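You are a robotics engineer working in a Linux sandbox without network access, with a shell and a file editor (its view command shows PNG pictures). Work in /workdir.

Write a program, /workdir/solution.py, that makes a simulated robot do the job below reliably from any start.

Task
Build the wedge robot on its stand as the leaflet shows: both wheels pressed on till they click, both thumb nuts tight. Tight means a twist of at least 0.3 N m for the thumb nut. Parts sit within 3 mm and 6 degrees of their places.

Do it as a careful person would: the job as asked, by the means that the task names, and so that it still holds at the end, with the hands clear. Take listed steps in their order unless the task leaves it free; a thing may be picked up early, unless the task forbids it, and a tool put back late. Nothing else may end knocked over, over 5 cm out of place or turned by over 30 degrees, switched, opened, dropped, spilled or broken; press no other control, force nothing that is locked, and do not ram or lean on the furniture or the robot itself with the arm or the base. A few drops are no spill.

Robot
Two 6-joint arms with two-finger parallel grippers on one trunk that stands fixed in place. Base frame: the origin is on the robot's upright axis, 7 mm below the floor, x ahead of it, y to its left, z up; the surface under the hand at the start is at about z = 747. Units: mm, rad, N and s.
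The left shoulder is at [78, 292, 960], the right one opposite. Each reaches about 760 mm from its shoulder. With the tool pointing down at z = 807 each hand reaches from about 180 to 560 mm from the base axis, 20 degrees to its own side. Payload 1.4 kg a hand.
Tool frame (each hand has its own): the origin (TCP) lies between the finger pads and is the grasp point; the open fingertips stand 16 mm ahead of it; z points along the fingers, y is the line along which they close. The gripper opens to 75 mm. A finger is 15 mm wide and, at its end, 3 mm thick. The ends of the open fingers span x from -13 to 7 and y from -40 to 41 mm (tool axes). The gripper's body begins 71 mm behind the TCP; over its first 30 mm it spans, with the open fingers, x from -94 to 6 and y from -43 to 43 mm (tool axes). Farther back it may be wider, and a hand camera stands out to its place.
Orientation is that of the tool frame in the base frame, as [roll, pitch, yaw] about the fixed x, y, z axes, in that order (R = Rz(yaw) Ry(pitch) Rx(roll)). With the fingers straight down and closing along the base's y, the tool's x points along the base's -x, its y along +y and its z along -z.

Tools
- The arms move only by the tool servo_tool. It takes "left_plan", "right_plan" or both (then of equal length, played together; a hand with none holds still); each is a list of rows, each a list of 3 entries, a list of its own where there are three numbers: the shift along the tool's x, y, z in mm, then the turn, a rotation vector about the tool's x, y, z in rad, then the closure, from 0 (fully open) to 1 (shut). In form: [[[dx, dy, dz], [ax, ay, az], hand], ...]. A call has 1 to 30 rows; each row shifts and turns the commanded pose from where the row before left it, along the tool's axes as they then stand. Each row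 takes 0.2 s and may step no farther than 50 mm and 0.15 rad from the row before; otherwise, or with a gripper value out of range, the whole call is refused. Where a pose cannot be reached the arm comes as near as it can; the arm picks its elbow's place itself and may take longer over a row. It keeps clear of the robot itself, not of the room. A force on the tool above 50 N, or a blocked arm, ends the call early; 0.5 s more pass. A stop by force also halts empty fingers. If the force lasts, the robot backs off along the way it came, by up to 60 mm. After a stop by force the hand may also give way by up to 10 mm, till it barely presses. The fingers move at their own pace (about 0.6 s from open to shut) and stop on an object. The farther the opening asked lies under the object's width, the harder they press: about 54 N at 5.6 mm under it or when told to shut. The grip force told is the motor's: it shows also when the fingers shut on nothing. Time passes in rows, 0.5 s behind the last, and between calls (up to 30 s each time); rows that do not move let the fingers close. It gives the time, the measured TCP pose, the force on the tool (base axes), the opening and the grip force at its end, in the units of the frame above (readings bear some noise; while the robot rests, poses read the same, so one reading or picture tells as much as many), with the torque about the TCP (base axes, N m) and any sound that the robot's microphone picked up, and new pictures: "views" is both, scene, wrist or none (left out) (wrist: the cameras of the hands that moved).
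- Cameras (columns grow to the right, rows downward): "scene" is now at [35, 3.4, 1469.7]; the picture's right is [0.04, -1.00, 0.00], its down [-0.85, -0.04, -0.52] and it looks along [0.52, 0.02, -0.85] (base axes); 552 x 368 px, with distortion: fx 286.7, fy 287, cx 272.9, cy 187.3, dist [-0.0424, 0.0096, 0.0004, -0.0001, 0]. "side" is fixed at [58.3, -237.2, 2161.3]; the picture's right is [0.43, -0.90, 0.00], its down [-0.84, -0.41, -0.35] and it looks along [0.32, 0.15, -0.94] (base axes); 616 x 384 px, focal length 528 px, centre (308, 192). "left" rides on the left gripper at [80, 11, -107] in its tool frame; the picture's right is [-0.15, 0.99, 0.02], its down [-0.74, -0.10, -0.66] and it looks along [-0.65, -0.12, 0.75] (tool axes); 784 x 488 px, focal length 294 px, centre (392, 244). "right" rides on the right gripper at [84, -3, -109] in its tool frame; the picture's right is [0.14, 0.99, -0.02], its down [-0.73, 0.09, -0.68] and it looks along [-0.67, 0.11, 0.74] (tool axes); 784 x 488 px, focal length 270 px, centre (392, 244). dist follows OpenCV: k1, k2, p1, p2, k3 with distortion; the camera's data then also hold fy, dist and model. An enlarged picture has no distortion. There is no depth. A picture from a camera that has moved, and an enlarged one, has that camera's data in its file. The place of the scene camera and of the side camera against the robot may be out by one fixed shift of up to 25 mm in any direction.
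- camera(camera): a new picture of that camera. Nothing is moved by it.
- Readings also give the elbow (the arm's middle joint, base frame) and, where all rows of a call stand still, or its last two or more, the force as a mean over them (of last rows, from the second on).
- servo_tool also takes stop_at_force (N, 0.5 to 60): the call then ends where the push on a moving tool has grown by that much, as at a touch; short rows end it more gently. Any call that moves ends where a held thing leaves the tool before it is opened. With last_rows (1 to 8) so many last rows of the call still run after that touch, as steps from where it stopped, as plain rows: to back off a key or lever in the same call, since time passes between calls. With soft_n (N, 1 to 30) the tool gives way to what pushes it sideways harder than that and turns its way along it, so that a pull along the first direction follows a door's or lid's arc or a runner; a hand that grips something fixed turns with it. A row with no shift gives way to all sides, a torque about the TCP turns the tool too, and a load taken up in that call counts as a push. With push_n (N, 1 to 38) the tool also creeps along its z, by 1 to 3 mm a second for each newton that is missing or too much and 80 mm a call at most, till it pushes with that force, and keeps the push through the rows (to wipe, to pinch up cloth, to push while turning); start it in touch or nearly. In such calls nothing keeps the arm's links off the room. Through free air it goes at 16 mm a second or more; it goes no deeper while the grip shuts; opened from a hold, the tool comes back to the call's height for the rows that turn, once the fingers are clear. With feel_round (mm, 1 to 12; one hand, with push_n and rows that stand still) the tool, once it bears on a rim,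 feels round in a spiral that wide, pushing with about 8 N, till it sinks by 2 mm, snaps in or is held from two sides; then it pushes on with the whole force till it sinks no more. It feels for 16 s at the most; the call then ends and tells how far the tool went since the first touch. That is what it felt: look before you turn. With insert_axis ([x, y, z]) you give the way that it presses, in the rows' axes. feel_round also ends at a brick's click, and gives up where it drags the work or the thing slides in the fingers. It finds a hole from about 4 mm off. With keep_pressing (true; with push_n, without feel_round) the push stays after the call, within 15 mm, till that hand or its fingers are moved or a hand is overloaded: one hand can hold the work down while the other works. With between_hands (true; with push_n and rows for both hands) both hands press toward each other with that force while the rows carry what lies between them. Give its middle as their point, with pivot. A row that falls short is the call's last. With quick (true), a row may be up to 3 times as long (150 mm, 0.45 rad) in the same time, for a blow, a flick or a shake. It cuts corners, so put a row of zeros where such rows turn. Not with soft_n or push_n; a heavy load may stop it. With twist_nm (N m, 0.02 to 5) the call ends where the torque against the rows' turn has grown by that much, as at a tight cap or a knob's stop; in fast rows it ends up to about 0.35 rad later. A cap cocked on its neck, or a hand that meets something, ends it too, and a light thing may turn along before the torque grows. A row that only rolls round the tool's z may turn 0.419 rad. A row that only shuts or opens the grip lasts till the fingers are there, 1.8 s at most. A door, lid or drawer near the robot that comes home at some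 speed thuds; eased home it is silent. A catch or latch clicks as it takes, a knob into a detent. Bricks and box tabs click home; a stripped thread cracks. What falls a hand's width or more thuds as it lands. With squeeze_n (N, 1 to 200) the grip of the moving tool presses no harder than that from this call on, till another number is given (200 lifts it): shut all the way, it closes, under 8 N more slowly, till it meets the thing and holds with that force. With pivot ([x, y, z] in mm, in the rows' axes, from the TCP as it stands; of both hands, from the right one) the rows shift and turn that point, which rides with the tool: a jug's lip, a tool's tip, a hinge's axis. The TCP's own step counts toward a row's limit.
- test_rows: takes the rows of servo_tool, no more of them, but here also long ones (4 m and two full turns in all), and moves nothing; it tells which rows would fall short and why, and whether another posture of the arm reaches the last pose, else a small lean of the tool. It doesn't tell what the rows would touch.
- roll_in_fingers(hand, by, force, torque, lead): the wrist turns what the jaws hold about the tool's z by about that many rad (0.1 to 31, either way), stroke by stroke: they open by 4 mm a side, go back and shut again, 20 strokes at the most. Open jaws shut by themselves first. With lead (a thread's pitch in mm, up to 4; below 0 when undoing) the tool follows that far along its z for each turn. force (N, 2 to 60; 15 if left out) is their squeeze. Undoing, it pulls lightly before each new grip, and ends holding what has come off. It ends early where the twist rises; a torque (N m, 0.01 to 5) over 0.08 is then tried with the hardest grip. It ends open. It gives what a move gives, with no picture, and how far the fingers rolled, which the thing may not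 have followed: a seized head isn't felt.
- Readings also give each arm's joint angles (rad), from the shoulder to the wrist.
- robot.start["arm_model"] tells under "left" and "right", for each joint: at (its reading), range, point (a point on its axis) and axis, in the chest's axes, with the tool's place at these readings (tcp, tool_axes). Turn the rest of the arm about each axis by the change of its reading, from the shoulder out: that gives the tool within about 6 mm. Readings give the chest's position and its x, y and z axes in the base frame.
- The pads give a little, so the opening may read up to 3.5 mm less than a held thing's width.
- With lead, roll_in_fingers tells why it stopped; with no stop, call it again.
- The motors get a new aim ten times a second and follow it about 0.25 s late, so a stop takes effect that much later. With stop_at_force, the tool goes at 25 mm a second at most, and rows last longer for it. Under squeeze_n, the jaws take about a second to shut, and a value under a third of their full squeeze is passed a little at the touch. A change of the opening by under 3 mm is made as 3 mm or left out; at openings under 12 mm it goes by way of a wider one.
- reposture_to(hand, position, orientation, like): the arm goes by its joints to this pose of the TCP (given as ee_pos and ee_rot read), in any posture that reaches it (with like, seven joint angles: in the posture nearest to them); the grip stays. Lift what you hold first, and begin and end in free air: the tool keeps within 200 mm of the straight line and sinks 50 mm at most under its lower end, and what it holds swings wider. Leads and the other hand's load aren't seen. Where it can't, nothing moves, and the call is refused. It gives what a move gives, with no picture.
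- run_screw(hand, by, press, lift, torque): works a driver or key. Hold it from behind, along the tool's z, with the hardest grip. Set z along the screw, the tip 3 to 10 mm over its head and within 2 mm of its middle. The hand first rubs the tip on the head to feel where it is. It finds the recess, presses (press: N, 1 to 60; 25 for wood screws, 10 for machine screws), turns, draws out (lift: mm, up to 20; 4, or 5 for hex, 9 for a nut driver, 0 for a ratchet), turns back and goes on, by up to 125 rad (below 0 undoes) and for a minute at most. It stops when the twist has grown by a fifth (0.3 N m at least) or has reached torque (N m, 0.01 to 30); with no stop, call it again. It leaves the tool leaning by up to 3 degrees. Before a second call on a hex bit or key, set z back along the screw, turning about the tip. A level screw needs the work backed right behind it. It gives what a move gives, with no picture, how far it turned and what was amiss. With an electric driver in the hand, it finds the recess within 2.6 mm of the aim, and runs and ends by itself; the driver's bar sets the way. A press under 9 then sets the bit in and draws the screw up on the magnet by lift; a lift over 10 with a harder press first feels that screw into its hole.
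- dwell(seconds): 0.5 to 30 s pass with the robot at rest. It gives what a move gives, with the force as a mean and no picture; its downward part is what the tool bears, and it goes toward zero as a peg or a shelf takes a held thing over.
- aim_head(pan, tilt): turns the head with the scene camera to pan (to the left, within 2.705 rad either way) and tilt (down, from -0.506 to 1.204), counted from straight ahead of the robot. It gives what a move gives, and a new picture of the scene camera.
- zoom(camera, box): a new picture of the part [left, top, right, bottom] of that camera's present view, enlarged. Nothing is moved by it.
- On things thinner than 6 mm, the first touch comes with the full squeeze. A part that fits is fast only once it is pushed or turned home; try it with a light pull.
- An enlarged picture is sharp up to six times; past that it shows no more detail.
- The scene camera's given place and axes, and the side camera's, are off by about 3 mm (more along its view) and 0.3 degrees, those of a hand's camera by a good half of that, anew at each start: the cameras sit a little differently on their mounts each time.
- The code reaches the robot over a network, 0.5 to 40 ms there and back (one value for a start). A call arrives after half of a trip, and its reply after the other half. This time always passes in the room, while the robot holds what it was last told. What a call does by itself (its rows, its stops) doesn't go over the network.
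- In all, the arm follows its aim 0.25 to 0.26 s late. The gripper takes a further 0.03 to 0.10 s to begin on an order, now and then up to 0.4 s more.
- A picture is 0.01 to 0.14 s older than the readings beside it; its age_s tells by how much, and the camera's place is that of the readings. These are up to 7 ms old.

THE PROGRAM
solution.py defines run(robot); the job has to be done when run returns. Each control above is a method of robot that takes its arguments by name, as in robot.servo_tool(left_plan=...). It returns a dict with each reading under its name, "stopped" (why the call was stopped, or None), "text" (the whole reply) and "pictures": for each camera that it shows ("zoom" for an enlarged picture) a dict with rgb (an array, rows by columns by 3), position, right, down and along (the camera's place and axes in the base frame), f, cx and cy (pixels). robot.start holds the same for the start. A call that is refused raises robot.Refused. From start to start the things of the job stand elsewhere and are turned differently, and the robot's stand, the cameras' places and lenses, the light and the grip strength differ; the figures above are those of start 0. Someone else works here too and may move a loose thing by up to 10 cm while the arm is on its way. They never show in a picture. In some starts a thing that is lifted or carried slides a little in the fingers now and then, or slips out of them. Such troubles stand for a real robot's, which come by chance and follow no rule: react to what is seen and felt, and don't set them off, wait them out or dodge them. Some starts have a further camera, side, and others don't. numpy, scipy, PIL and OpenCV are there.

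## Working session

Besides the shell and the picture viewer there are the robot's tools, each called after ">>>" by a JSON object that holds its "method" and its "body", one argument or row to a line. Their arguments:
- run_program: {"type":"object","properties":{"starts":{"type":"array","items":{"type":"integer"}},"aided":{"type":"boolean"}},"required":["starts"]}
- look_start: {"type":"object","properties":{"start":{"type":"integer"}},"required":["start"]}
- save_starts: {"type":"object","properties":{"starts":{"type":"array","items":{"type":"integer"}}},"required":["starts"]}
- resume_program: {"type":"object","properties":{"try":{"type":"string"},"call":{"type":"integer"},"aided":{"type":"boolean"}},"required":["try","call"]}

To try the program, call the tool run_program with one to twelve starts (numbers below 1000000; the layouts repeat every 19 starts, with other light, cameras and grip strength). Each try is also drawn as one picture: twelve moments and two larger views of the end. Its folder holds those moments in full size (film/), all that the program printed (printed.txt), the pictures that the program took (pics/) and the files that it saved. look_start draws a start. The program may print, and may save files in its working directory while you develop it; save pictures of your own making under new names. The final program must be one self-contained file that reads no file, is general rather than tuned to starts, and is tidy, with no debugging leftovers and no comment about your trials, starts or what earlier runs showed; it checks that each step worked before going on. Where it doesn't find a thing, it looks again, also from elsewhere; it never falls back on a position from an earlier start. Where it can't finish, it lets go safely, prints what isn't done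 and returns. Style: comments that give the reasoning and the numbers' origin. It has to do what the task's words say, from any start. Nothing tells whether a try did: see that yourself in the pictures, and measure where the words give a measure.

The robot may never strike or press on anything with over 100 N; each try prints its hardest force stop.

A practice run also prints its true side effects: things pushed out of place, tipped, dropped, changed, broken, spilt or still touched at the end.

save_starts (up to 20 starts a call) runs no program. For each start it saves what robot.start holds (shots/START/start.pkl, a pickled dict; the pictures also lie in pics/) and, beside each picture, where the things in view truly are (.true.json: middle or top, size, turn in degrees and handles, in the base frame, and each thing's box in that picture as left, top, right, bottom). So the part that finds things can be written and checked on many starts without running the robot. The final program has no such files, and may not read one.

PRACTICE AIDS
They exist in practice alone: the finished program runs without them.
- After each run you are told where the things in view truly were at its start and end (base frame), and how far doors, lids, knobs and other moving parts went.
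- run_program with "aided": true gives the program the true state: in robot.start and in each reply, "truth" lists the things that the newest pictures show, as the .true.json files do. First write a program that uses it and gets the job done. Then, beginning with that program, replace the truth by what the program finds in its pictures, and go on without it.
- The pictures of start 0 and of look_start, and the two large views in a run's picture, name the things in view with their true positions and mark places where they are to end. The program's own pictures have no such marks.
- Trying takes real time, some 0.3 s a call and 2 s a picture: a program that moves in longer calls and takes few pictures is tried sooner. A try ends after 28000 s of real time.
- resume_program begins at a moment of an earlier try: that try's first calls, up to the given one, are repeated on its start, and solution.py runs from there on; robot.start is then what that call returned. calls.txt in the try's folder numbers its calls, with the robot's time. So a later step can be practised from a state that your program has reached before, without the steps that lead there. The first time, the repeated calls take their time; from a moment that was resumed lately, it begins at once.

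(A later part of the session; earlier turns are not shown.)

```bash
cd /workdir; for s in 4 21; do echo == $s; grep -v identify runs/017_start$s/dev.txt | tail -n +6 | sed 's/  */ /g' | cut -c1-190; done
```

```text
== 4
[54] next_move motor@[ 414. -167. 748.] right cost 3.5 w 22 open 44 lean 5 last True to [462. -72. 778.]
[56] check True motor@[ 411. -167. 751.] faced True moto 0.91/220
[60] take True width 20.6
[62] gauge [-3.1 1.3 43.6 0.1 0.1 -0.5] moto 0.91/139 chas 0.86/1583 F[1. 0. 1.] motor[472, -59, 822] y17 t90 chassis[439, -9, 784] y-92 t0
[64] gauge [-5.9 -1.8 28.6 1.2 0.2 0.2] moto 0.91/139 chas 0.86/1471 F[ 1. 1. -0.] motor[469, -56, 808] y-137 t90 chassis[439, -9, 784] y-92 t0
[68] gauge [-0.8 0.1 0.6 -0.7 0. 0.1] moto 0.84/113 chas 0.82/1171 F[1. 1. 2.] motor[470, -62, 780] y-178 t90 chassis[438, -9, 784] y-92 t0
[70] gauge [-0.7 0.1 0.3 -0.5 0.1 0. ] moto 0.83/111 chas 0.83/1176 F[-0. 1. 10.] motor[470, -62, 779] y177 t90 chassis[438, -9, 784] y-92 t0
[74] inspect [-0.4 0.2 0.8 -1.4 -0.3 0.1] moto 0.85/185 chas 0.83/1466 motor[470, -62, 779] y177 t90 chassis[438, -9, 784] y-92 t0
[76] check True wheel@[ 322. -203. 766.] faced True whee 0.90/277
[76] next_move wheel@[ 322. -203. 766.] right cost 5.2 w 47 open 69 lean -10 last True to [460. -87. 778.]
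[78] check True wheel@[ 321. -201. 768.] faced True whee 0.98/217
[82] take True width 45.6
[85] gauge [24.1 1.4 6.5 1. 0.4 0.5] whee 0.99/206 chas 0.86/635 F[-0. -0. 0.] wheel[471, -114, 783] y-176 t90 chassis[438, -9, 784] y-92 t0
[87] gauge [17.8 1. 1.1 0.2 0.2 -0.2] whee 0.99/191 chas 0.84/790 F[-0. -0. -0.] wheel[470, -107, 779] y-170 t89 chassis[438, -9, 784] y-92 t0
[90] gauge [ 1.2 -1.2 -0. 0.4 2.7 -1. ] whee 0.99/77 chas 0.86/967 F[-2. -2. -0.] wheel[470, -88, 779] y158 t91 chassis[438, -8, 785] y-90 t0
[92] gauge [ 0.4 -0. -0.2 -0.6 1.2 -0.6] whee 0.99/63 chas 0.85/989 F[ 2. -6. 0.] wheel[471, -87, 778] y-180 t90 chassis[438, -7, 784] y-90 t0
[92] press 7 motor[472, -58, 778] y-173 t90
[97] gauge [-21.9 0.1 2.4 0.8 0.9 1.5] whee 0.50/165 chas 0.46/1564 F[-1. -5. -1.] wheel[472, -64, 780] y177 t90 chassis[437, 16, 784] y-89 t0
[97] press 11 motor[471, -35, 779] y-63 t88
[100] gauge [-61.2 -0.8 3.1 1.9 5. 3. ] whee 0.41/207 chas 0.20/1515 F[-1. -6. -1.] wheel[471, -25, 780] y108 t95 chassis[435, 55, 786] y-89 t1
[100] press 15 motor[470, 4, 780] y4 t90
[103] gauge [-120.1 -4.3 4.9 2.3 8.8 4.9] whee 0.51/172 chas 0.20/1479 F[-2. -6. -2.] wheel[467, 33, 782] y99 t99 chassis[429, 113, 787] y-87 t3
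[103] press 20 motor[465, 63, 784] y78 t93
[104] TEXT right hand out of reach, approached as far as the arm can: row 2 (row 2: joint 6 at its end (1 is at the shoulder); short by 12.0 mm and 0.0 rad)
[106] gauge [-186.7 -9.6 17.4 2.8 15.3 8.3] whee 0.35/288 chas 0.12/1366 F[ 4. -1. -3.] wheel[461, 106, 795] y94 t105 chassis[422, 186, 805] y-88 t14
[106] press 25 motor[459, 136, 801] y54 t100
[107] TEXT right hand out of reach, approached as far as the arm can: row 1 (row 1: joint 6 at its end (1 is at the shoulder); short by 24.0 mm and 0.017 rad)
[109] gauge [-195.6 -14. 15.5 2.6 13.7 8.1] whee 0.34/281 chas 0.11/1369 F[-1. -4. -3.] wheel[459, 109, 794] y96 t105 chassis[421, 189, 805] y-88 t14
[109] press 30 motor[457, 139, 800] y57 t101
[112] TEXT right hand out of reach, approached as far as the arm can: row 18 (row 18: joint 4 at its end (1 is at the shoulder); short by 6.0 mm and 0.017 rad)
[113] inspect [-91.3 17. 12.7 0.5 5.7 2.8] whee 0.00/0 chas 0.06/1078 wheel[493, 9, 767] y-176 t90 chassis[458, 90, 789] y-89 t14
[113] motor[492, 42, 771] y119 t99
[113] next_move motor@[401. 142. 750.] left cost 3.9 w 22 open 44 lean 5 last True to [458. 66. 777.]
[114] TEXT right hand out of reach, approached as far as the arm can: row 2 (row 2: joint 4 at its end (1 is at the shoulder); short by 17.0 mm and 0.0 rad)
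[123] check False motor@[401. 142. 750.] faced True moto 0.29/230
[123] take False width 43.9
[139] TEXT right hand out of reach, approached as far as the arm can: row 3 (row 3: joint 4 at its end (1 is at the shoulder); short by 9.0 mm and 0.07 rad)
[140] TEXT right hand out of reach, approached as far as the arm can: row 1 (row 1: joint 4 at its end (1 is at the shoulder); short by 5.0 mm and 0.035 rad)
[148] TEXT right hand out of reach, approached as far as the arm can: row 5 (row 5: joint 6 at its end (1 is at the shoulder); short by 8.0 mm and 0.07 rad)
[149] TEXT right hand out of reach, approached as far as the arm can: row 1 (row 1: joint 6 at its end (1 is at the shoulder); short by 10.0 mm and 0.087 rad)
[161] TEXT right hand out of reach, approached as far as the arm can: row 4 (row 4: joint 4 at its end (1 is at the shoulder); short by 13.0 mm and 0.07 rad)
[162] TEXT right hand out of reach, approached as far as the arm can: row 1 (row 1: joint 4 at its end (1 is at the shoulder); short by 17.0 mm and 0.07 rad)
[170] TEXT right hand out of reach, approached as far as the arm can: row 4 (row 4: joint 6 at its end (1 is at the shoulder); short by 22.0 mm and 0.07 rad)
[171] TEXT right hand out of reach, approached as far as the arm can: row 1 (row 1: joint 6 at its end (1 is at the shoulder); short by 15.0 mm and 0.07 rad)
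[173] TEXT left hand out of reach, approached as far as the arm can: row 6 (row 6: the arm would meet the other arm; short by 4.0 mm and 0.017 rad)
[183] TEXT right hand out of reach, approached as far as the arm can: row 4 (row 4: joint 4 at its end (1 is at the shoulder); short by 6.0 mm and 0.052 rad)
[192] TEXT right hand out of reach, approached as far as the arm can: row 3 (row 3: joint 4 at its end (1 is at the shoulder); short by 10.0 mm and 0.052 rad)
[202] next_move motor@[378. 314. 752.] left cost 7.7 w 22 open 44 lean 0 last True to [458. 66. 777.]
[212] check False motor@[378. 314. 752.] faced True moto 0.25/212
[212] take False width 43.9
[229] TEXT right hand out of reach, approached as far as the arm can: row 3 (row 3: joint 4 at its end (1 is at the shoulder); short by 10.0 mm and 0.07 rad)
[230] TEXT right hand out of reach, approached as far as the arm can: row 1 (row 1: joint 4 at its end (1 is at the shoulder); short by 5.0 mm and 0.052 rad)
[238] TEXT right hand out of reach, approached as far as the arm can: row 4 (row 4: joint 6 at its end (1 is at the shoulder); short by 5.0 mm and 0.035 rad)
[239] TEXT right hand out of reach, approached as far as the arm can: row 1 (row 1: joint 6 at its end (1 is at the shoulder); short by 11.0 mm and 0.087 rad)
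[251] TEXT right hand out of reach, approached as far as the arm can: row 3 (row 3: joint 4 at its end (1 is at the shoulder); short by 6.0 mm and 0.035 rad)
[252] TEXT right hand out of reach, approached as far as the arm can: row 1 (row 1: joint 4 at its end (1 is at the shoulder); short by 16.0 mm and 0.07 rad)
[260] TEXT right hand out of reach, approached as far as the arm can: row 3 (row 3: joint 6 at its end (1 is at the shoulder); short by 8.0 mm and 0.035 rad)
[261] TEXT right hand out of reach, approached as far as the arm can: row 1 (row 1: joint 6 at its end (1 is at the shoulder); short by 15.0 mm and 0.07 rad)
[263] TEXT left hand out of reach, approached as far as the arm can: row 10 (row 10: the arm would meet the other arm; short by 10.0 mm and 0.035 rad)
[273] TEXT right hand out of reach, approached as far as the arm can: row 4 (row 4: joint 4 at its end (1 is at the shoulder); short by 12.0 mm and 0.105 rad)
[282] TEXT right hand out of reach, approached as far as the arm can: row 3 (row 3: joint 4 at its end (1 is at the shoulder); short by 11.0 mm and 0.052 rad)
[295] TEXT right hand out of reach, approached as far as the arm can: row 3 (row 3: joint 4 at its end (1 is at the shoulder); short by 11.0 mm and 0.07 rad)
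[296] TEXT right hand out of reach, approached as far as the arm can: row 1 (row 1: joint 4 at its end (1 is at the shoulder); short by 9.0 mm and 0.035 rad)
[304] TEXT right hand out of reach, approached as far as the arm can: row 4 (row 4: joint 4, 6 at its end (1 is at the shoulder); short by 22.0 mm and 0.07 rad)
[305] TEXT right hand out of reach, approached as far as the arm can: row 1 (row 1: joint 4, 6 at its end (1 is at the shoulder); short by 14.0 mm and 0.087 rad)
[308] HALT
[308] ion.py", line 806, in look
 view = self.rig.picture(self.side, self.tool @ self.mount, point, radius)
 File "solution.py", line 1808, in _pic
 v=_picture(self,camera,T,point,radius)
 File "solution.py", line 857, in picture
 return View(self.call('zoom', camera=camera, box=box)['pictures']['zoom'], T)
 ~~~~~~~~~^^^^^^^^^^^^^^^^^^^^^^^^^^^^^^^^
 File "solution.py", line 1797, in _logged
 if len(LOG)>LIMIT[0] or time.time()-T_START>LIMIT[1]: say('HALT'); raise Halt()
 ^^^^^^^^^^^^
<run_path>.Halt

== 21
[54] next_move motor@[ 445. -217. 751.] right cost 5.1 w 22 open 32 lean 10 last True to [ 465. -131. 781.]
[57] check True motor@[ 441. -214. 756.] faced True moto 0.79/209
[61] take True width 21.2
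[63] gauge [-4.5 0.3 43.4 0.9 0.6 -0.7] moto 0.82/142 chas 0.82/1565 F[ 3. 0. -0.] motor[460, -113, 826] y37 t90 chassis[419, -70, 788] y-82 t0
[65] gauge [-5.1 -1.8 26.9 -1.1 -0. 0.2] moto 0.85/141 chas 0.80/1429 F[ 0. 0. -1.] motor[458, -113, 809] y-159 t90 chassis[419, -70, 788] y-82 t0
[69] gauge [-0.7 -0.2 2. -0. 0. 0.3] moto 0.79/110 chas 0.77/1144 F[0. 1. 1.] motor[459, -118, 784] y42 t90 chassis[419, -71, 788] y-82 t0
[71] gauge [-0.7 -0.2 -0.8 -0.2 -0.1 -0.2] moto 0.81/109 chas 0.77/1126 F[0. 0. 8.] motor[459, -118, 781] y31 t90 chassis[419, -71, 788] y-82 t0
[75] inspect [-0.2 0. -0.2 -0.6 -0.5 -0.1] moto 0.85/187 chas 0.78/1487 motor[459, -118, 781] y-165 t90 chassis[419, -71, 788] y-82 t0
[75] next_move wheel@[ 346. -306. 771.] right cost 2.6 w 48 open 70 lean 0 last True to [ 467. -146. 781.]
[78] check True wheel@[ 345. -306. 771.] faced True whee 0.98/227
[82] take True width 46.1
[84] gauge [23.6 3.7 8.4 0.3 0.9 -0.2] whee 0.93/219 chas 0.85/796 F[ 1. 1. -0.] wheel[470, -169, 789] y9 t90 chassis[419, -71, 788] y-82 t0
[86] gauge [16.3 0.5 1.9 0.3 0.1 0.2] whee 0.91/204 chas 0.85/886 F[-0. -0. -0.] wheel[466, -162, 783] y3 t89 chassis[419, -71, 788] y-82 t0
[89] gauge [ 1.5 0.4 -0.1 0.2 2.5 0.6] whee 0.98/79 chas 0.83/1050 F[-0. -2. -1.] wheel[464, -145, 782] y15 t91 chassis[419, -69, 788] y-82 t0
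[91] gauge [ 1.6 -0.5 -0.9 -0.3 0.4 -0.3] whee 0.98/77 chas 0.80/1061 F[ 0. -7. -0.] wheel[464, -144, 782] y7 t90 chassis[419, -69, 788] y-81 t0
[91] press 7 motor[460, -115, 781] y-92 t90
[93] gauge [ 2. -0.6 -1.6 -0. 0.2 -0.2] whee 0.98/73 chas 0.82/1042 F[ 2. -8. -0.] wheel[463, -142, 781] y8 t90 chassis[419, -68, 788] y-81 t0
[93] press 11 motor[460, -114, 781] y-93 t90
[98] gauge [-32.5 -4.3 -0.2 -0.3 4.9 2.3] whee 0.45/140 chas 0.24/1550 F[-0. -6. -1.] wheel[454, -108, 783] y38 t95 chassis[406, -34, 789] y-79 t1
[98] press 15 motor[449, -79, 784] y55 t91
[101] gauge [-89.2 -8.9 2. -0.3 9.8 3.7] whee 0.42/188 chas 0.20/1393 F[ 1. -6. -2.] wheel[441, -55, 783] y51 t99 chassis[392, 18, 789] y-79 t2
[101] press 20 motor[435, -26, 785] y79 t94
[103] ~~~~~^^^^^^^^^^^^^^^^^^^^^^
 File "solution.py", line 1905, in wheel
 d=B.gauge(arm,goal)[0,3]; say('press',f,tr('motor',T[:3,3]))
 ~~~~~~~^^^^^^^^^^
 File "solution.py", line 1872, in g
 r=f(self,*a,**k); say(name,show(a,r)); return r
 File "solution.py", line 1714, in gauge
 self.fetcher.in_hand(arm, view, bench.things())
 ~~~~~~~~~~~~~~~~~~~~^^^^^^^^^^^^^^^^^^^^^^^^^^^
 File "solution.py", line 1598, in in_hand
 raise Trouble(f'the {arm.held.kind.name} is not seen in the hand')
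<run_path>.Trouble: the wheel is not seen in the hand
```

```bash
cd /workdir && ls && wc -l src/* dev/* && ls runs | tail -8
```

```text
__pycache__
dev
pics
runs
shots
solution.py
src
start0
tmp
tools
   103 src/a_geom.py
   150 src/b_shape.py
   122 src/c_parts.py
   245 src/d_view.py
   244 src/e_arm.py
   143 src/f_cal.py
    97 src/g_kit.py
   140 src/h_bench.py
   176 src/i_find.py
    96 src/j_route.py
   136 src/k_hands.py
   131 src/l_build.py
    74 dev/base0.py
   109 dev/hands0.py
    70 dev/hands1.py
    75 dev/harness.py
   104 dev/models.py
    37 dev/trace.py
    31 dev/x1.py
    23 dev/x2.py
     4 dev/x3.py
    29 dev/x4.py
    21 dev/x5.py
    16 dev/x6.py
     8 dev/x7.py
    44 dev/x8.py
  2428 total
016_start27
016_start28
016_start29
016_start33
017_start0
017_start18
017_start21
017_start4
```

```bash
cd /workdir && grep -v identify runs/017_start0/dev.txt | tail -n +6 | sed 's/  */ /g' | cut -c1-190
```

```text
[54] next_move ramp@[546. 222. 770.] left cost 2.2 w 13 open 35 lean 15 last True to [418. -51. 802.]
[56] check True ramp@[545. 220. 769.] faced True ramp 0.95/1247
[60] take True width 12.9
[65] gauge [ 2.4 -2.7 43.5 -0.6 -0.1 -0. ] ramp 0.87/496 chas 0.71/1697 F[-0. 0. -1.] ramp[391, -50, 830] y-81 t0 chassis[478, -36, 796] y-81 t0
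[67] gauge [-3.2 -0.7 28. -0.5 0.2 -0.1] ramp 0.81/827 chas 0.76/232 F[-0. 1. -1.] ramp[392, -45, 813] y-81 t1 chassis[478, -36, 796] y-81 t0
[70] gauge [-0.4 -0.1 10. -0.6 0.9 0.9] ramp 0.83/771 chas 0.80/308 F[ 1. -2. -0.] ramp[389, -48, 797] y-81 t1 chassis[474, -36, 796] y-82 t0
[72] gauge [-0.3 0.7 -0.3 0.1 0.1 0.1] ramp 0.82/741 chas 0.79/316 F[-3. 3. 2.] ramp[389, -48, 787] y-82 t0 chassis[474, -37, 796] y-82 t0
[76] inspect [-0.4 -0.4 0. 2.5 0.1 0. ] ramp 0.87/1100 chas 0.77/611 ramp[389, -48, 786] y-82 t2 chassis[474, -37, 796] y-82 t0
[76] next_move plate@[ 599. -326. 764.] right cost 3.4 w 13 open 35 lean 25 last True to [474. -44. 803.]
[79] check True plate@[ 597. -328. 762.] faced True plat 0.98/907
[85] take True width 12.9
[87] gauge [-0.9 3.6 27. 0.7 0.6 -0.2] plat 0.92/817 chas 0.83/241 F[ 1. -0. -0.] plate[471, -38, 839] y98 t1 chassis[474, -37, 796] y-82 t0
[89] gauge [-1.1 2.1 15. 0.8 0.5 0.4] plat 0.91/813 chas 0.82/248 F[ 1. 0. -1.] plate[472, -38, 827] y98 t1 chassis[474, -37, 796] y-82 t0
[92] gauge [ 1.6 0.9 -0.3 2. -0.2 0.6] plat 0.90/795 chas 0.61/234 F[ 3. 1. -0.] plate[469, -38, 813] y98 t1 chassis[468, -38, 796] y-81 t0
[94] gauge [ 1.6 1.6 -1.3 0.9 -0.9 0.6] plat 0.90/731 chas 0.69/289 F[-2. -1. 4.] plate[468, -38, 812] y97 t0 chassis[468, -38, 796] y-82 t0
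[98] inspect [ 0.2 0.5 -0.2 0.3 -0.3 -0.5] plat 0.92/873 chas 0.82/185 plate[467, -38, 812] y97 t0 chassis[468, -38, 796] y-82 t0
[98] next_move nut@[ 476. -281. 760.] right cost 3.6 w 26 open 48 lean -10 last True to [407. -50. 806.]
[101] check True nut@[ 474. -282. 761.] faced True nut 0.93/198
[105] take True width 24.2
[108] gauge [ 1.1 -0.3 28.9 1.1 7.7 0.2] nut 0.98/146 plat 0.96/833 F[0. 0. 0.] nut[408, -43, 843] y-23 t8 chassis[468, -38, 796] y-82 t0
[110] gauge [-1.2 0.5 13.8 -0.5 1.6 -0.2] nut 1.00/144 plat 0.96/809 F[-0. -0. -0.] nut[407, -46, 828] y-23 t1 chassis[468, -38, 796] y-82 t0
[113] gauge [-0.8 -0.2 4.1 -0.2 0.8 -2. ] nut 0.98/144 plat 0.96/793 F[1. 0. 2.] nut[407, -47, 818] y-23 t0 chassis[467, -37, 796] y-80 t0
[113] range -170 50
[115] gauge [ -0.4 -0.2 3.8 0.9 -0.9 -166.6] nut 1.00/144 plat 0.87/724 F[ 0. -0. 3.] nut[406, -45, 818] y170 t1 chassis[466, -38, 796] y-83 t1
[115] turned 170 torque [0.35, -0.28, 0.03] None lag [-4.6 -4.36 9.03 0.92 -1.38 0.88] 24.2
[120] STOP servo_tool stopped in row 17 (right hand): the torque grew by the amount asked; the commanded pose is now the measured one
[120] TEXT stopped in row 17 (right hand): the torque grew by the amount asked; the commanded pose is now the measured one
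[121] gauge [ -1. 0.3 4.7 -0.5 -0.6 -92.2] nut 0.93/145 plat 0.89/494 F[-2. -2. -2.] nut[406, -46, 820] y67 t2 chassis[465, -37, 798] y-80 t2
[121] turned 350 torque [-0.03, 0.12, -0.03] None lag [0. 0. 0. 0. 0. 0.] 24.6
[122] tq 0 [0.22, -0.05, 0.0] moved [-1.11 0.53 0.98 -0. -0.17 0.01] 24.6 ['left_mean force', 'right_mean force']
[123] gauge [ -1. 0.3 4.7 -0.3 -0.6 -91.9] nut 0.91/145 plat 0.86/422 F[-3. -2. 1.] nut[406, -46, 819] y67 t2 chassis[466, -36, 797] y-80 t2
[124] tq 0.2 [0.23, -0.11, 0.04] moved [-1.31 0.73 0.97 -0. -0.16 0.41] 24.6 ['left_mean force', 'right_mean force']
[125] gauge [ -1. 0.2 4.6 -0.4 -0.8 -92.1] nut 0.93/147 plat 0.89/494 F[-1. -1. 2.] nut[406, -46, 819] y66 t2 chassis[466, -36, 797] y-81 t2
[126] tq 0.4 [0.3, -0.17, 0.06] moved [-1.2 0.93 0.86 -0.01 -0.18 1.55] 24.6 ['left_mean force', 'right_mean force']
[127] gauge [ -1. 0.3 4.7 -0.5 -0.7 -92.7] nut 0.92/145 plat 0.90/493 F[-1. -2. 2.] nut[406, -45, 819] y65 t2 chassis[466, -36, 797] y-81 t2
[128] tq 0.6 [0.21, -0.13, 0.03] moved [-2.41 1.04 1.05 -0.25 -0.02 3.1 ] 24.6 ['left_mean force', 'right_mean force']
[129] gauge [ -0.9 0.3 4.6 -0.3 -0.7 -94.1] nut 0.89/145 plat 0.90/443 F[-0. -1. 1.] nut[407, -45, 819] y64 t2 chassis[467, -36, 797] y-81 t2
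[130] tq 0.8 [0.35, -0.25, 0.03] moved [-2.51 1.24 1.04 -0.02 -0.1 4.13] 24.6 ['left_mean force', 'right_mean force']
[131] gauge [ -0.9 0.2 4.6 -0.5 -0.6 -95.2] nut 0.91/146 plat 0.88/489 F[-2. -2. 3.] nut[407, -45, 820] y63 t2 chassis[467, -36, 797] y-81 t2
[132] tq 1 [0.28, -0.22, 0.06] moved [-3.1 1.23 0.84 -0.15 0.06 5.62] 24.6 ['left_mean force', 'right_mean force']
[133] gauge [ -0.9 0.1 4.3 -0.5 -0.6 -96.9] nut 0.90/145 plat 0.89/497 F[-2. -2. 2.] nut[408, -45, 820] y61 t2 chassis[467, -36, 797] y-81 t2
[134] tq 1.3 [0.22, -0.15, 0.05] moved [-4.4 1.43 0.62 -0.16 0.11 7.33] 24.6 ['left_mean force', 'right_mean force']
[135] gauge [ -0.8 0.2 4.5 -0.4 -0.6 -98.7] nut 0.90/146 plat 0.89/492 F[-2. -2. 1.] nut[408, -44, 820] y59 t2 chassis[468, -36, 798] y-81 t2
[136] tq 1.6 [0.21, -0.12, 0.08] moved [-5.1 1.93 0.6 -0.17 0.17 9.4 ] 24.6 ['left_mean force', 'right_mean force']
[137] gauge [ -0.9 0.2 4.1 -0.5 -0.2 -101. ] nut 0.90/145 plat 0.90/496 F[-2. -2. 1.] nut[409, -44, 820] y57 t2 chassis[469, -36, 798] y-81 t2
[138] tq 2 [0.36, -0.32, 0.02] moved [-6.6 1.84 0.9 -0.3 0.24 11.8 ] 24.6 ['left_mean force', 'right_mean force']
[139] gauge [ -0.9 0.2 3.1 -0.9 0.1 -103.7] nut 0.92/145 plat 0.90/517 F[-1. -2. 3.] nut[411, -44, 820] y55 t2 chassis[470, -36, 798] y-81 t2
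[140] tq 2.5 [0.19, -0.14, 0.04] moved [-9.3 2.03 0.57 -0.49 0.3 14.89] 24.6 ['left_mean force', 'right_mean force']
[141] gauge [ -0.6 -1.1 -2.4 -1.3 -1.3 -107. ] nut 0.89/145 plat 0.87/506 F[-0. -1. 1.] nut[413, -44, 820] y52 t2 chassis[473, -35, 797] y-81 t2
[142] tq 0 [0.12, 0.07, 0.0] moved [-4.11 1.46 1.73 -0.81 -0.27 0.81] 24.6 ['left_mean force', 'right_mean force']
[146] gauge [ -0. 2.6 -3.4 -1.1 -3.4 -92.5] nut 0.59/10 plat 0.70/754 F[-1. 0. -1.] nut[410, -45, 818] y65 t1 chassis[470, -37, 796] y-82 t1
[150] inspect [ 1.7 -1. -9.5 0.5 -3.6 -89.9] nut 0.89/178 plat 0.63/564 nut[411, -45, 817] y65 t0 chassis[471, -37, 796] y-82 t0
```

```bash
cd /workdir && cat src/a_geom.py src/b_shape.py src/c_parts.py
```

```text
from functools import lru_cache
from itertools import product

import cv2
import numpy as np
from scipy.optimize import least_squares
from scipy.spatial import ConvexHull
from scipy.spatial.transform import Rotation

# ---------------------------------------------------------------- geometry

DEG = np.pi / 180
EX, EY, EZ = np.eye(3)
norm = np.linalg.norm


def rotv(v):
    return cv2.Rodrigues(np.asarray(v, float))[0]


def rot_log(R):
    return Rotation.from_matrix(R).as_rotvec()


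def rz(angle):
    return rotv([0, 0, angle])


def unit(v):
    v = np.asarray(v, float)
    return v / (norm(v, axis=-1, keepdims=True) + 1e-12)


def wrap(angle):
    return (angle + np.pi) % (2 * np.pi) - np.pi


def pose(R=None, p=(0, 0, 0)):
    T = np.eye(4)
    if R is not None:
        T[:3, :3] = R
    T[:3, 3] = p
    return T


def shift(*p):
    return pose(None, p)


def turn(*v):
    return pose(rotv(v))


def about(point, v):
    """A turn about an axis through a point."""
    return shift(*point) @ turn(*v) @ shift(*-point)


def inv(T):
    return pose(T[:3, :3].T, -T[:3, :3].T @ T[:3, 3])


def apply(T, points):
    return np.asarray(points, float) @ T[:3, :3].T + T[:3, 3]


def as_pose(six):
    """A pose from a shift and a rotation vector."""
    return pose(rotv(six[3:]), six[:3])


def as_six(T):
    return np.r_[T[:3, 3], rot_log(T[:3, :3])]


def between(a, b):
    """The least rotation that takes direction a to direction b."""
    axis = np.cross(a, b)
    return rotv(unit(axis) * np.arctan2(norm(axis), np.dot(a, b)))


def angle_between(a, b):
    return np.arctan2(norm(np.cross(a, b)), np.dot(a, b))


def heading(v):
    return np.arctan2(v[1], v[0])


def rowdot(a, b):
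    return np.einsum('...i,...i->...', a, b)


def corners_of(xs, ys, zs):
    return np.array(list(product(xs, ys, zs)), float)


def straight(a, b, step):
    """Poses from a (left out) to b, at most step mm or a two-hundredth as many rad apart."""
    move = as_six(inv(a) @ b)
    count = int(max(norm(move[:3]), 200 * norm(move[3:])) / step) + 1
    return [a @ as_pose(move * (i + 1) / count) for i in range(count)]


# ------------------------------------------------------------ edge models

# A tone is a mix of R, G and B that is higher inside an edge than outside it,
# whatever lies behind (wood, table, chassis, fingers). ANY takes any contrast.
ANY = (0, 0, 0)
BLUE = (-.8, 0, .8)
GREEN = (-.6, 1.2, -.6)
RED = (.7, -1, .3)
YELLOW = (.4, .4, -.8)
LIGHT = (.58, .58, .58)
DARK = (-.58, -.58, -.58)
CORNER, MARK, ROUND = 0, 1, 2


class Shape:
    """A part as points along its edges, and as convex solids that hide things.

    A CORNER joins two faces and may be rounded off, a MARK lies on a face or in
    a hollow, and a ROUND edge is a cylinder's outline, which moves with the eye.
    """

    def __init__(self, step=2.0):
        self.step = step
        self.rows = []
        self.solids = []
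        self.hulls = []
        self.repeats = []

    def add(self, at, along, face1, face2, out, kind, radius=0., tone=ANY, weight=1.):
        count = len(at)
        columns = (at, along, face1, face2, out, tone, (kind, radius, weight))
        self.rows.append(np.stack([np.broadcast_to(np.asarray(c, float), (count, 3)) for c in columns], 1))

    def line(self, a, b, face1, face2, out, kind, **style):
        a, b = np.asarray(a, float), np.asarray(b, float)
        count = max(1, int(norm(b - a) / self.step + .137))
        at = a + np.outer((np.arange(count) + .5) / count, b - a)
        self.add(at, unit(b - a), face1, face2, out, kind, **style)

    def solid(self, corners, slack=.12):
        corners = np.asarray(corners, float)
        planes = np.unique(np.round(ConvexHull(corners).equations, 5), axis=0)
        planes[:, 3] += slack
        self.solids.append(planes)
        self.hulls.append(corners)

    def prism(self, outline, lo, hi, frame=np.eye(4), stands=False, hides=True, **style):
        """An anticlockwise outline drawn along z. If it stands on a face, its foot is a hollow edge."""
        R = frame[:3, :3]
        foot, top = (apply(frame, [(x, y, z) for x, y in outline]) for z in (lo, hi))
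        sides = unit(np.cross(np.roll(foot, -1, 0) - foot, R[:, 2]))
        for i, side in enumerate(sides):
            j = (i + 1) % len(foot)
            self.line(top[i], top[j], side, R[:, 2], side, CORNER, **style)
            self.line(foot[j], top[j], side, sides[j], side, CORNER, **style)
            if stands:
                self.line(foot[i], foot[j], side, R[:, 2], side - R[:, 2], MARK,
                          tone=style.get('tone', ANY), weight=.5)
            else:
                self.line(foot[i], foot[j], side, -R[:, 2], side, CORNER, **style)
        if hides:
            self.solid(np.vstack([foot, top]), .12 + .42 * style.get('radius', 0))

    def box(self, xs, ys, zs, **style):
        (x0, x1), (y0, y1) = sorted(xs), sorted(ys)
        self.prism([(x0, y0), (x1, y0), (x1, y1), (x0, y1)], *zs, **style)

    def loop(self, radii, z, frame, facing, kind, **style):
        """A closed curve round z, on a face that looks up (facing 1) or down (-1)."""
        R = frame[:3, :3]
        if np.isscalar(radii):
            radii = np.full(max(14, 2 * int(np.pi * radii / self.step + .137)), radii)
        angles = np.arange(len(radii)) * 2 * np.pi / len(radii)
        at = apply(frame, np.c_[radii * np.cos(angles), radii * np.sin(angles), 0 * angles + z])
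        along = unit(np.roll(at, -1, 0) - np.roll(at, 1, 0))
        out = np.cross(along, R[:, 2])
        self.add(at, along, out if kind == CORNER else facing * R[:, 2], facing * R[:, 2], out, kind, **style)

    def cylinder(self, r, lo, hi, frame=np.eye(4), ends=(-1, 1), radius=0., **style):
        axis = frame[:3, 2]
        a, b = apply(frame, [(0, 0, lo + radius), (0, 0, hi - radius)])
        for sense in (1, -1):
            self.line(a, b, axis, axis, sense * axis, ROUND, radius=r, **style)
        for end in ends:
            self.loop(r, hi if end > 0 else lo, frame, end, CORNER, radius=radius, **style)
        self.drum(r, lo, hi, frame, .12 + .42 * radius)

    def drum(self, r, lo, hi, frame=np.eye(4), slack=.12):
        angles = np.arange(20) * np.pi / 10
        self.solid(apply(frame, [(r * np.cos(a), r * np.sin(a), z) for a in angles for z in (lo, hi)]), slack)

    def patch(self, outline, z, trim=0., **style):
        """Paint on a face that looks up; trim leaves its rounded corners out."""
        corners = np.array([(x, y, z) for x, y in outline], float)
        for a, b in zip(corners, np.roll(corners, -1, 0)):
            along = unit(b - a)
            self.line(a + trim * along, b - trim * along, EZ, EZ, np.cross(along, EZ), MARK, **style)

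    def finish(self, scale=1.):
        table = np.concatenate(self.rows) if self.rows else np.zeros((0, 7, 3))
        self.at, self.along, self.face1, self.face2, self.out, self.tone = table[:, :6].transpose(1, 0, 2).copy()
        self.kind, self.radius, self.weight = table[:, 6].T.copy()
        self.at *= scale
        self.radius *= scale
        self.solids = [planes * (1, 1, 1, scale) for planes in self.solids]
        self.hulls = [corners * scale for corners in self.hulls]
        self.corners = np.vstack(self.hulls)
        self.middle = (self.corners.min(0) + self.corners.max(0)) / 2
        self.reach = norm(self.corners - self.middle, axis=1).max()
        return self

    def hides(self, points, eye):
        """Which of these points the solids hide from the eye (all in the part's frame)."""
        hidden = np.zeros(len(points), bool)
        for planes in self.solids:
            near = points @ planes[:, :3].T + planes[:, 3]
            far = planes[:, :3] @ eye + planes[:, 3]
            cross = near / np.where(near == far, 1e-9, near - far)
            enter = np.where(near > far, cross, 0).max(1)
            leave = np.where(near < far, cross, 1).min(1)
            hidden |= (np.maximum(enter, 0) < np.minimum(leave, 1)) & ~((near > 0) & (far > 0)).any(1)
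        return hidden

    def gap(self, points):
        """About how far these points (part's frame) are outside the part."""
        return np.min([(points @ planes[:, :3].T + planes[:, 3]).max(1) for planes in self.solids], axis=0)

    def seen_from(self, eye):
        """The visible edge points: place, direction, outward side, tone, weight and number."""
        look = unit(eye - self.at)
        open1, open2 = rowdot(look, self.face1), rowdot(look, self.face2)
        corner, mark, round_ = (self.kind == k for k in (CORNER, MARK, ROUND))
        outline = corner & (open1 * open2 <= 0)
        crease = corner & (open1 > 0) & (open2 > 0)
        bisector = self.face1 + self.face2
        across = unit(np.cross(self.along, look))
        out = np.where(outline[:, None], across * np.sign(rowdot(across, bisector))[:, None], self.out)
        out[crease] = unit(bisector[crease])
        out[round_] = unit(np.cross(self.out[round_], look[round_]))
        # A rounded corner is a thin cylinder set in from the sharp one.
        inset = corner[:, None] * bisector / (1.001 + rowdot(self.face1, self.face2))[:, None]
        at = self.at + self.radius[:, None] * (out - inset)
        # Gloss on a rounded crease blurs its place, so such creases count less.
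        weight = self.weight / np.where(crease, 1 + (2.5 * self.radius) ** 2, 1)
        keep = np.flatnonzero(outline | crease | round_ | (mark & (open1 > .1) & (open2 > .1)))
        keep = keep[~self.hides(at[keep] + .2 * look[keep], eye)]
        tone = self.tone * ~crease[:, None]
        return at[keep], self.along[keep], out[keep], tone[keep], weight[keep], keep


# ------------------------------------------------------------- the parts

def chassis_shape(scale):
    s = Shape(3.)
    body = dict(radius=.5, stands=True)
    s.box((-70, 70), (-75, 75), (0, 4), radius=.5, weight=.5)
    s.box((-70, 70), (-75, -52.1), (4, 15.8), **body)
    s.box((-67, 67), (72, 75), (4, 27.8), **body)
    s.box((-9, 9), (53.1, 72), (4, 27.7), **body)
    for d in (1, -1):
        for ys, top in (((-50, 28.5), 27.8), ((28.5, 39.5), 9), ((39.5, 75), 27.8)):
            s.box((d * 67, d * 70), ys, (4, top), **body)
        s.box((d * 20, d * 17), (19.4, 48.6), (4, 12), **body)
        for e in (1, -1):
            s.box((d * 20, d * 67), (34 + e * 11.6, 34 + e * 14.6), (4, 12), **body)
        for x, long, wide in ((-22, 28.6, 15.6), (40, 14.6, 12.6)):
            s.box((x + d * long, x + d * (long + 3)), (-19 - wide, -13 + wide), (4, 11), **body)
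            s.box((x - long, x + long), (-16 + d * wide, -16 + d * (wide + 3)), (4, 11), **body)
    for x, y, foot, top in ((48, -63, 16, 27), (-48, -63, 16, 27), (0, -63, 16, 43), (0, 63, 28, 43)):
        s.cylinder(3, foot, top - 1.5, shift(x, y, 0), ends=(), weight=.3 if x else 1)
        s.loop(1.9, top, shift(x, y, 0), 1, MARK)
    return s.finish(scale)


ALONG_X = pose(np.c_[EY, EZ, EX])


def motor_shape(scale):
    """x runs out along the shaft from the gearbox's face."""
    s = Shape(1.5)
    s.box((-19.9, 0), (-10.95, 10.95), (-10.95, 10.95), radius=1.)
    s.cylinder(11, -42.3, -19.9, ALONG_X, ends=())
    s.cylinder(10.6, -45.6, -42.3, ALONG_X, ends=(-1,), radius=.6, tone=DARK)
    spokes = np.array([rotv(k * np.pi / 20 * EX) @ EY for k in range(40)])
    for x, tone in ((-42.3, DARK), (-19.9, BLUE)):
        s.add(11 * spokes + x * EX, np.cross(EX, spokes), spokes, spokes, EX, MARK, tone=tone, weight=.7)
    s.cylinder(4.5, 0, 6, ALONG_X, ends=(1,), weight=.6)
    s.cylinder(3, 6, 17.9, ALONG_X, ends=(1,), radius=.6)
    return s.finish(scale)


def wheel_shape(scale):
    """The bore opens toward -x; the dished face looks along +x."""
    s = Shape(1.5)
    s.cylinder(24, -8, 8, ALONG_X, radius=3.4, tone=DARK, weight=.5)
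    for end in (-1, 1):
        s.loop(16.27, 8 * end, ALONG_X, end, MARK, tone=YELLOW, weight=2)
    s.loop(4.3, -8, ALONG_X, -1, MARK, weight=.5)
    return s.finish(scale)


def nut_shape(scale):
    s = Shape(1.25)
    upright = np.eye(4)
    lobes = 13.9 + np.cos(np.arange(72) * np.pi / 6)
    s.loop(lobes, 15, upright, 1, CORNER, tone=BLUE)
    s.loop(lobes, 4.8, upright, -1, CORNER, tone=BLUE)
    s.loop(4.95, 15.35, upright, 1, MARK, tone=YELLOW, weight=2)
    s.loop(3.3, 15.35, upright, 1, MARK, tone=DARK)
    s.drum(12.8, 4.8, 15, slack=.4)
    s.drum(9, 0, 4.8)
    pair = [(d * x, e * y, z) for d in (1, -1) for e in (1, -1) for z in (4.8, 15)
            for x, y in ((14.8, 1.2), (13.3, 3.5), (11, 5.8))]
    for k in range(3):
        s.solid(apply(turn(0, 0, k * np.pi / 3), pair), .4)
    return s.finish(scale)


def labelled_box(scale, long, wide, high, radius, label, tone):
    s = Shape(1.5)
    s.box((-long, long), (-wide, wide), (0, high), radius=radius, tone=tone)
    s.patch(np.array([(-1, -1), (1, -1), (1, 1), (-1, 1)]) * label, high, 3., tone=LIGHT)
    return s.finish(scale)


def plate_shape(scale):
    s = Shape(2.)
    s.box((-69.9, 69.9), (-75, 75), (0, 4.2), tone=DARK, weight=.5)
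    s.box((-31.7, 31.7), (-6.65, 6.65), (4.2, 20.5), stands=True, tone=RED)
    stripe = np.array([(-56.1, 24.95), (-46.76, 24.95), (-32.3, 39.33), (-41.63, 39.33)])
    for d in (1, -1):
        s.loop(3.7, 4.2, shift(0, d * 63, 0), 1, MARK, weight=.5)
        for k in range(6):
            s.patch(d * (stripe + (18.66 * k, 0)), 4.2, .7, tone=YELLOW)
        s.repeats.append(shift(d * 18.66 * scale, 0, 0))
    return s.finish(scale)


def ramp_shape(scale):
    """The origin is the top of the middle hole."""
    s = Shape(2.)
    s.prism([(-62, -31), (-12.3, -31), (-12, 0), (-62, -30.2)], -70, 70, ALONG_X)
    s.box((-70, 70), (-12, 10.5), (-11.9, 0))
    s.prism([(-51.7, -23.9), (-13.2, -.7), (-13.2, -.5), (-51.7, -.5)], -6.75, 6.75, ALONG_X, tone=RED, weight=1.5)
    for x in (-48, 0, 48):
        s.loop(3.4, 0, shift(x, 0, 0), 1, MARK, tone=DARK, weight=2.5)
    return s.finish(scale)


@lru_cache(None)
def finger_shape(opening):
    """The fingers' outline as the hand's camera sees it, in the tool's frame."""
    s = Shape(1.5)
    style = dict(radius=1.5, tone=DARK)
    for d in (1, -1):
        tip, knee, root, heel, back, flat_a, flat_b, end_a, end_b = np.array(
            [(6.56, 3.46, 15.3), (6.56, 8.15, -10.9), (6.56, 17.4, -33), (-7.16, 0, 16.3), (-45.3, 1.9, -27),
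             (-6.16, 0, 16.3), (5.56, 0, 16.3), (6.56, .9, 16.3), (6.56, 2.56, 16.3)]
        ) * (1, d, 1) + d * opening / 2 * EY
        thin, thick, slope = unit((0, 5 * d, 1)), unit((0, 2.3 * d, 1)), unit((-44, 0, 40))
        s.line(tip, knee, EX, thin, thin, CORNER, **style)
        s.line(knee, root, EX, thick, thick, CORNER, **style)
        s.line(heel, back, slope, -d * EY, slope, CORNER, **style)
        s.line(flat_a, flat_b, EZ, -d * EY, EZ, CORNER, weight=2, **style)
        s.line(end_a, end_b, EZ, EX, EZ, CORNER, weight=3, **style)
        cuts = [[(x, d * (opening / 2 + y), z) for x in (rear, 6.56) for y in (inner, outer)]
                for z, rear, inner, outer in ((16.3, -7.16, 0, 3.46), (-10.9, -31, 1.2, 8.15), (-60, -74, 3, 29))]
        s.solid(cuts[0] + cuts[1], .9)
        s.solid(cuts[1] + cuts[2], .9)
    return s.finish()
```

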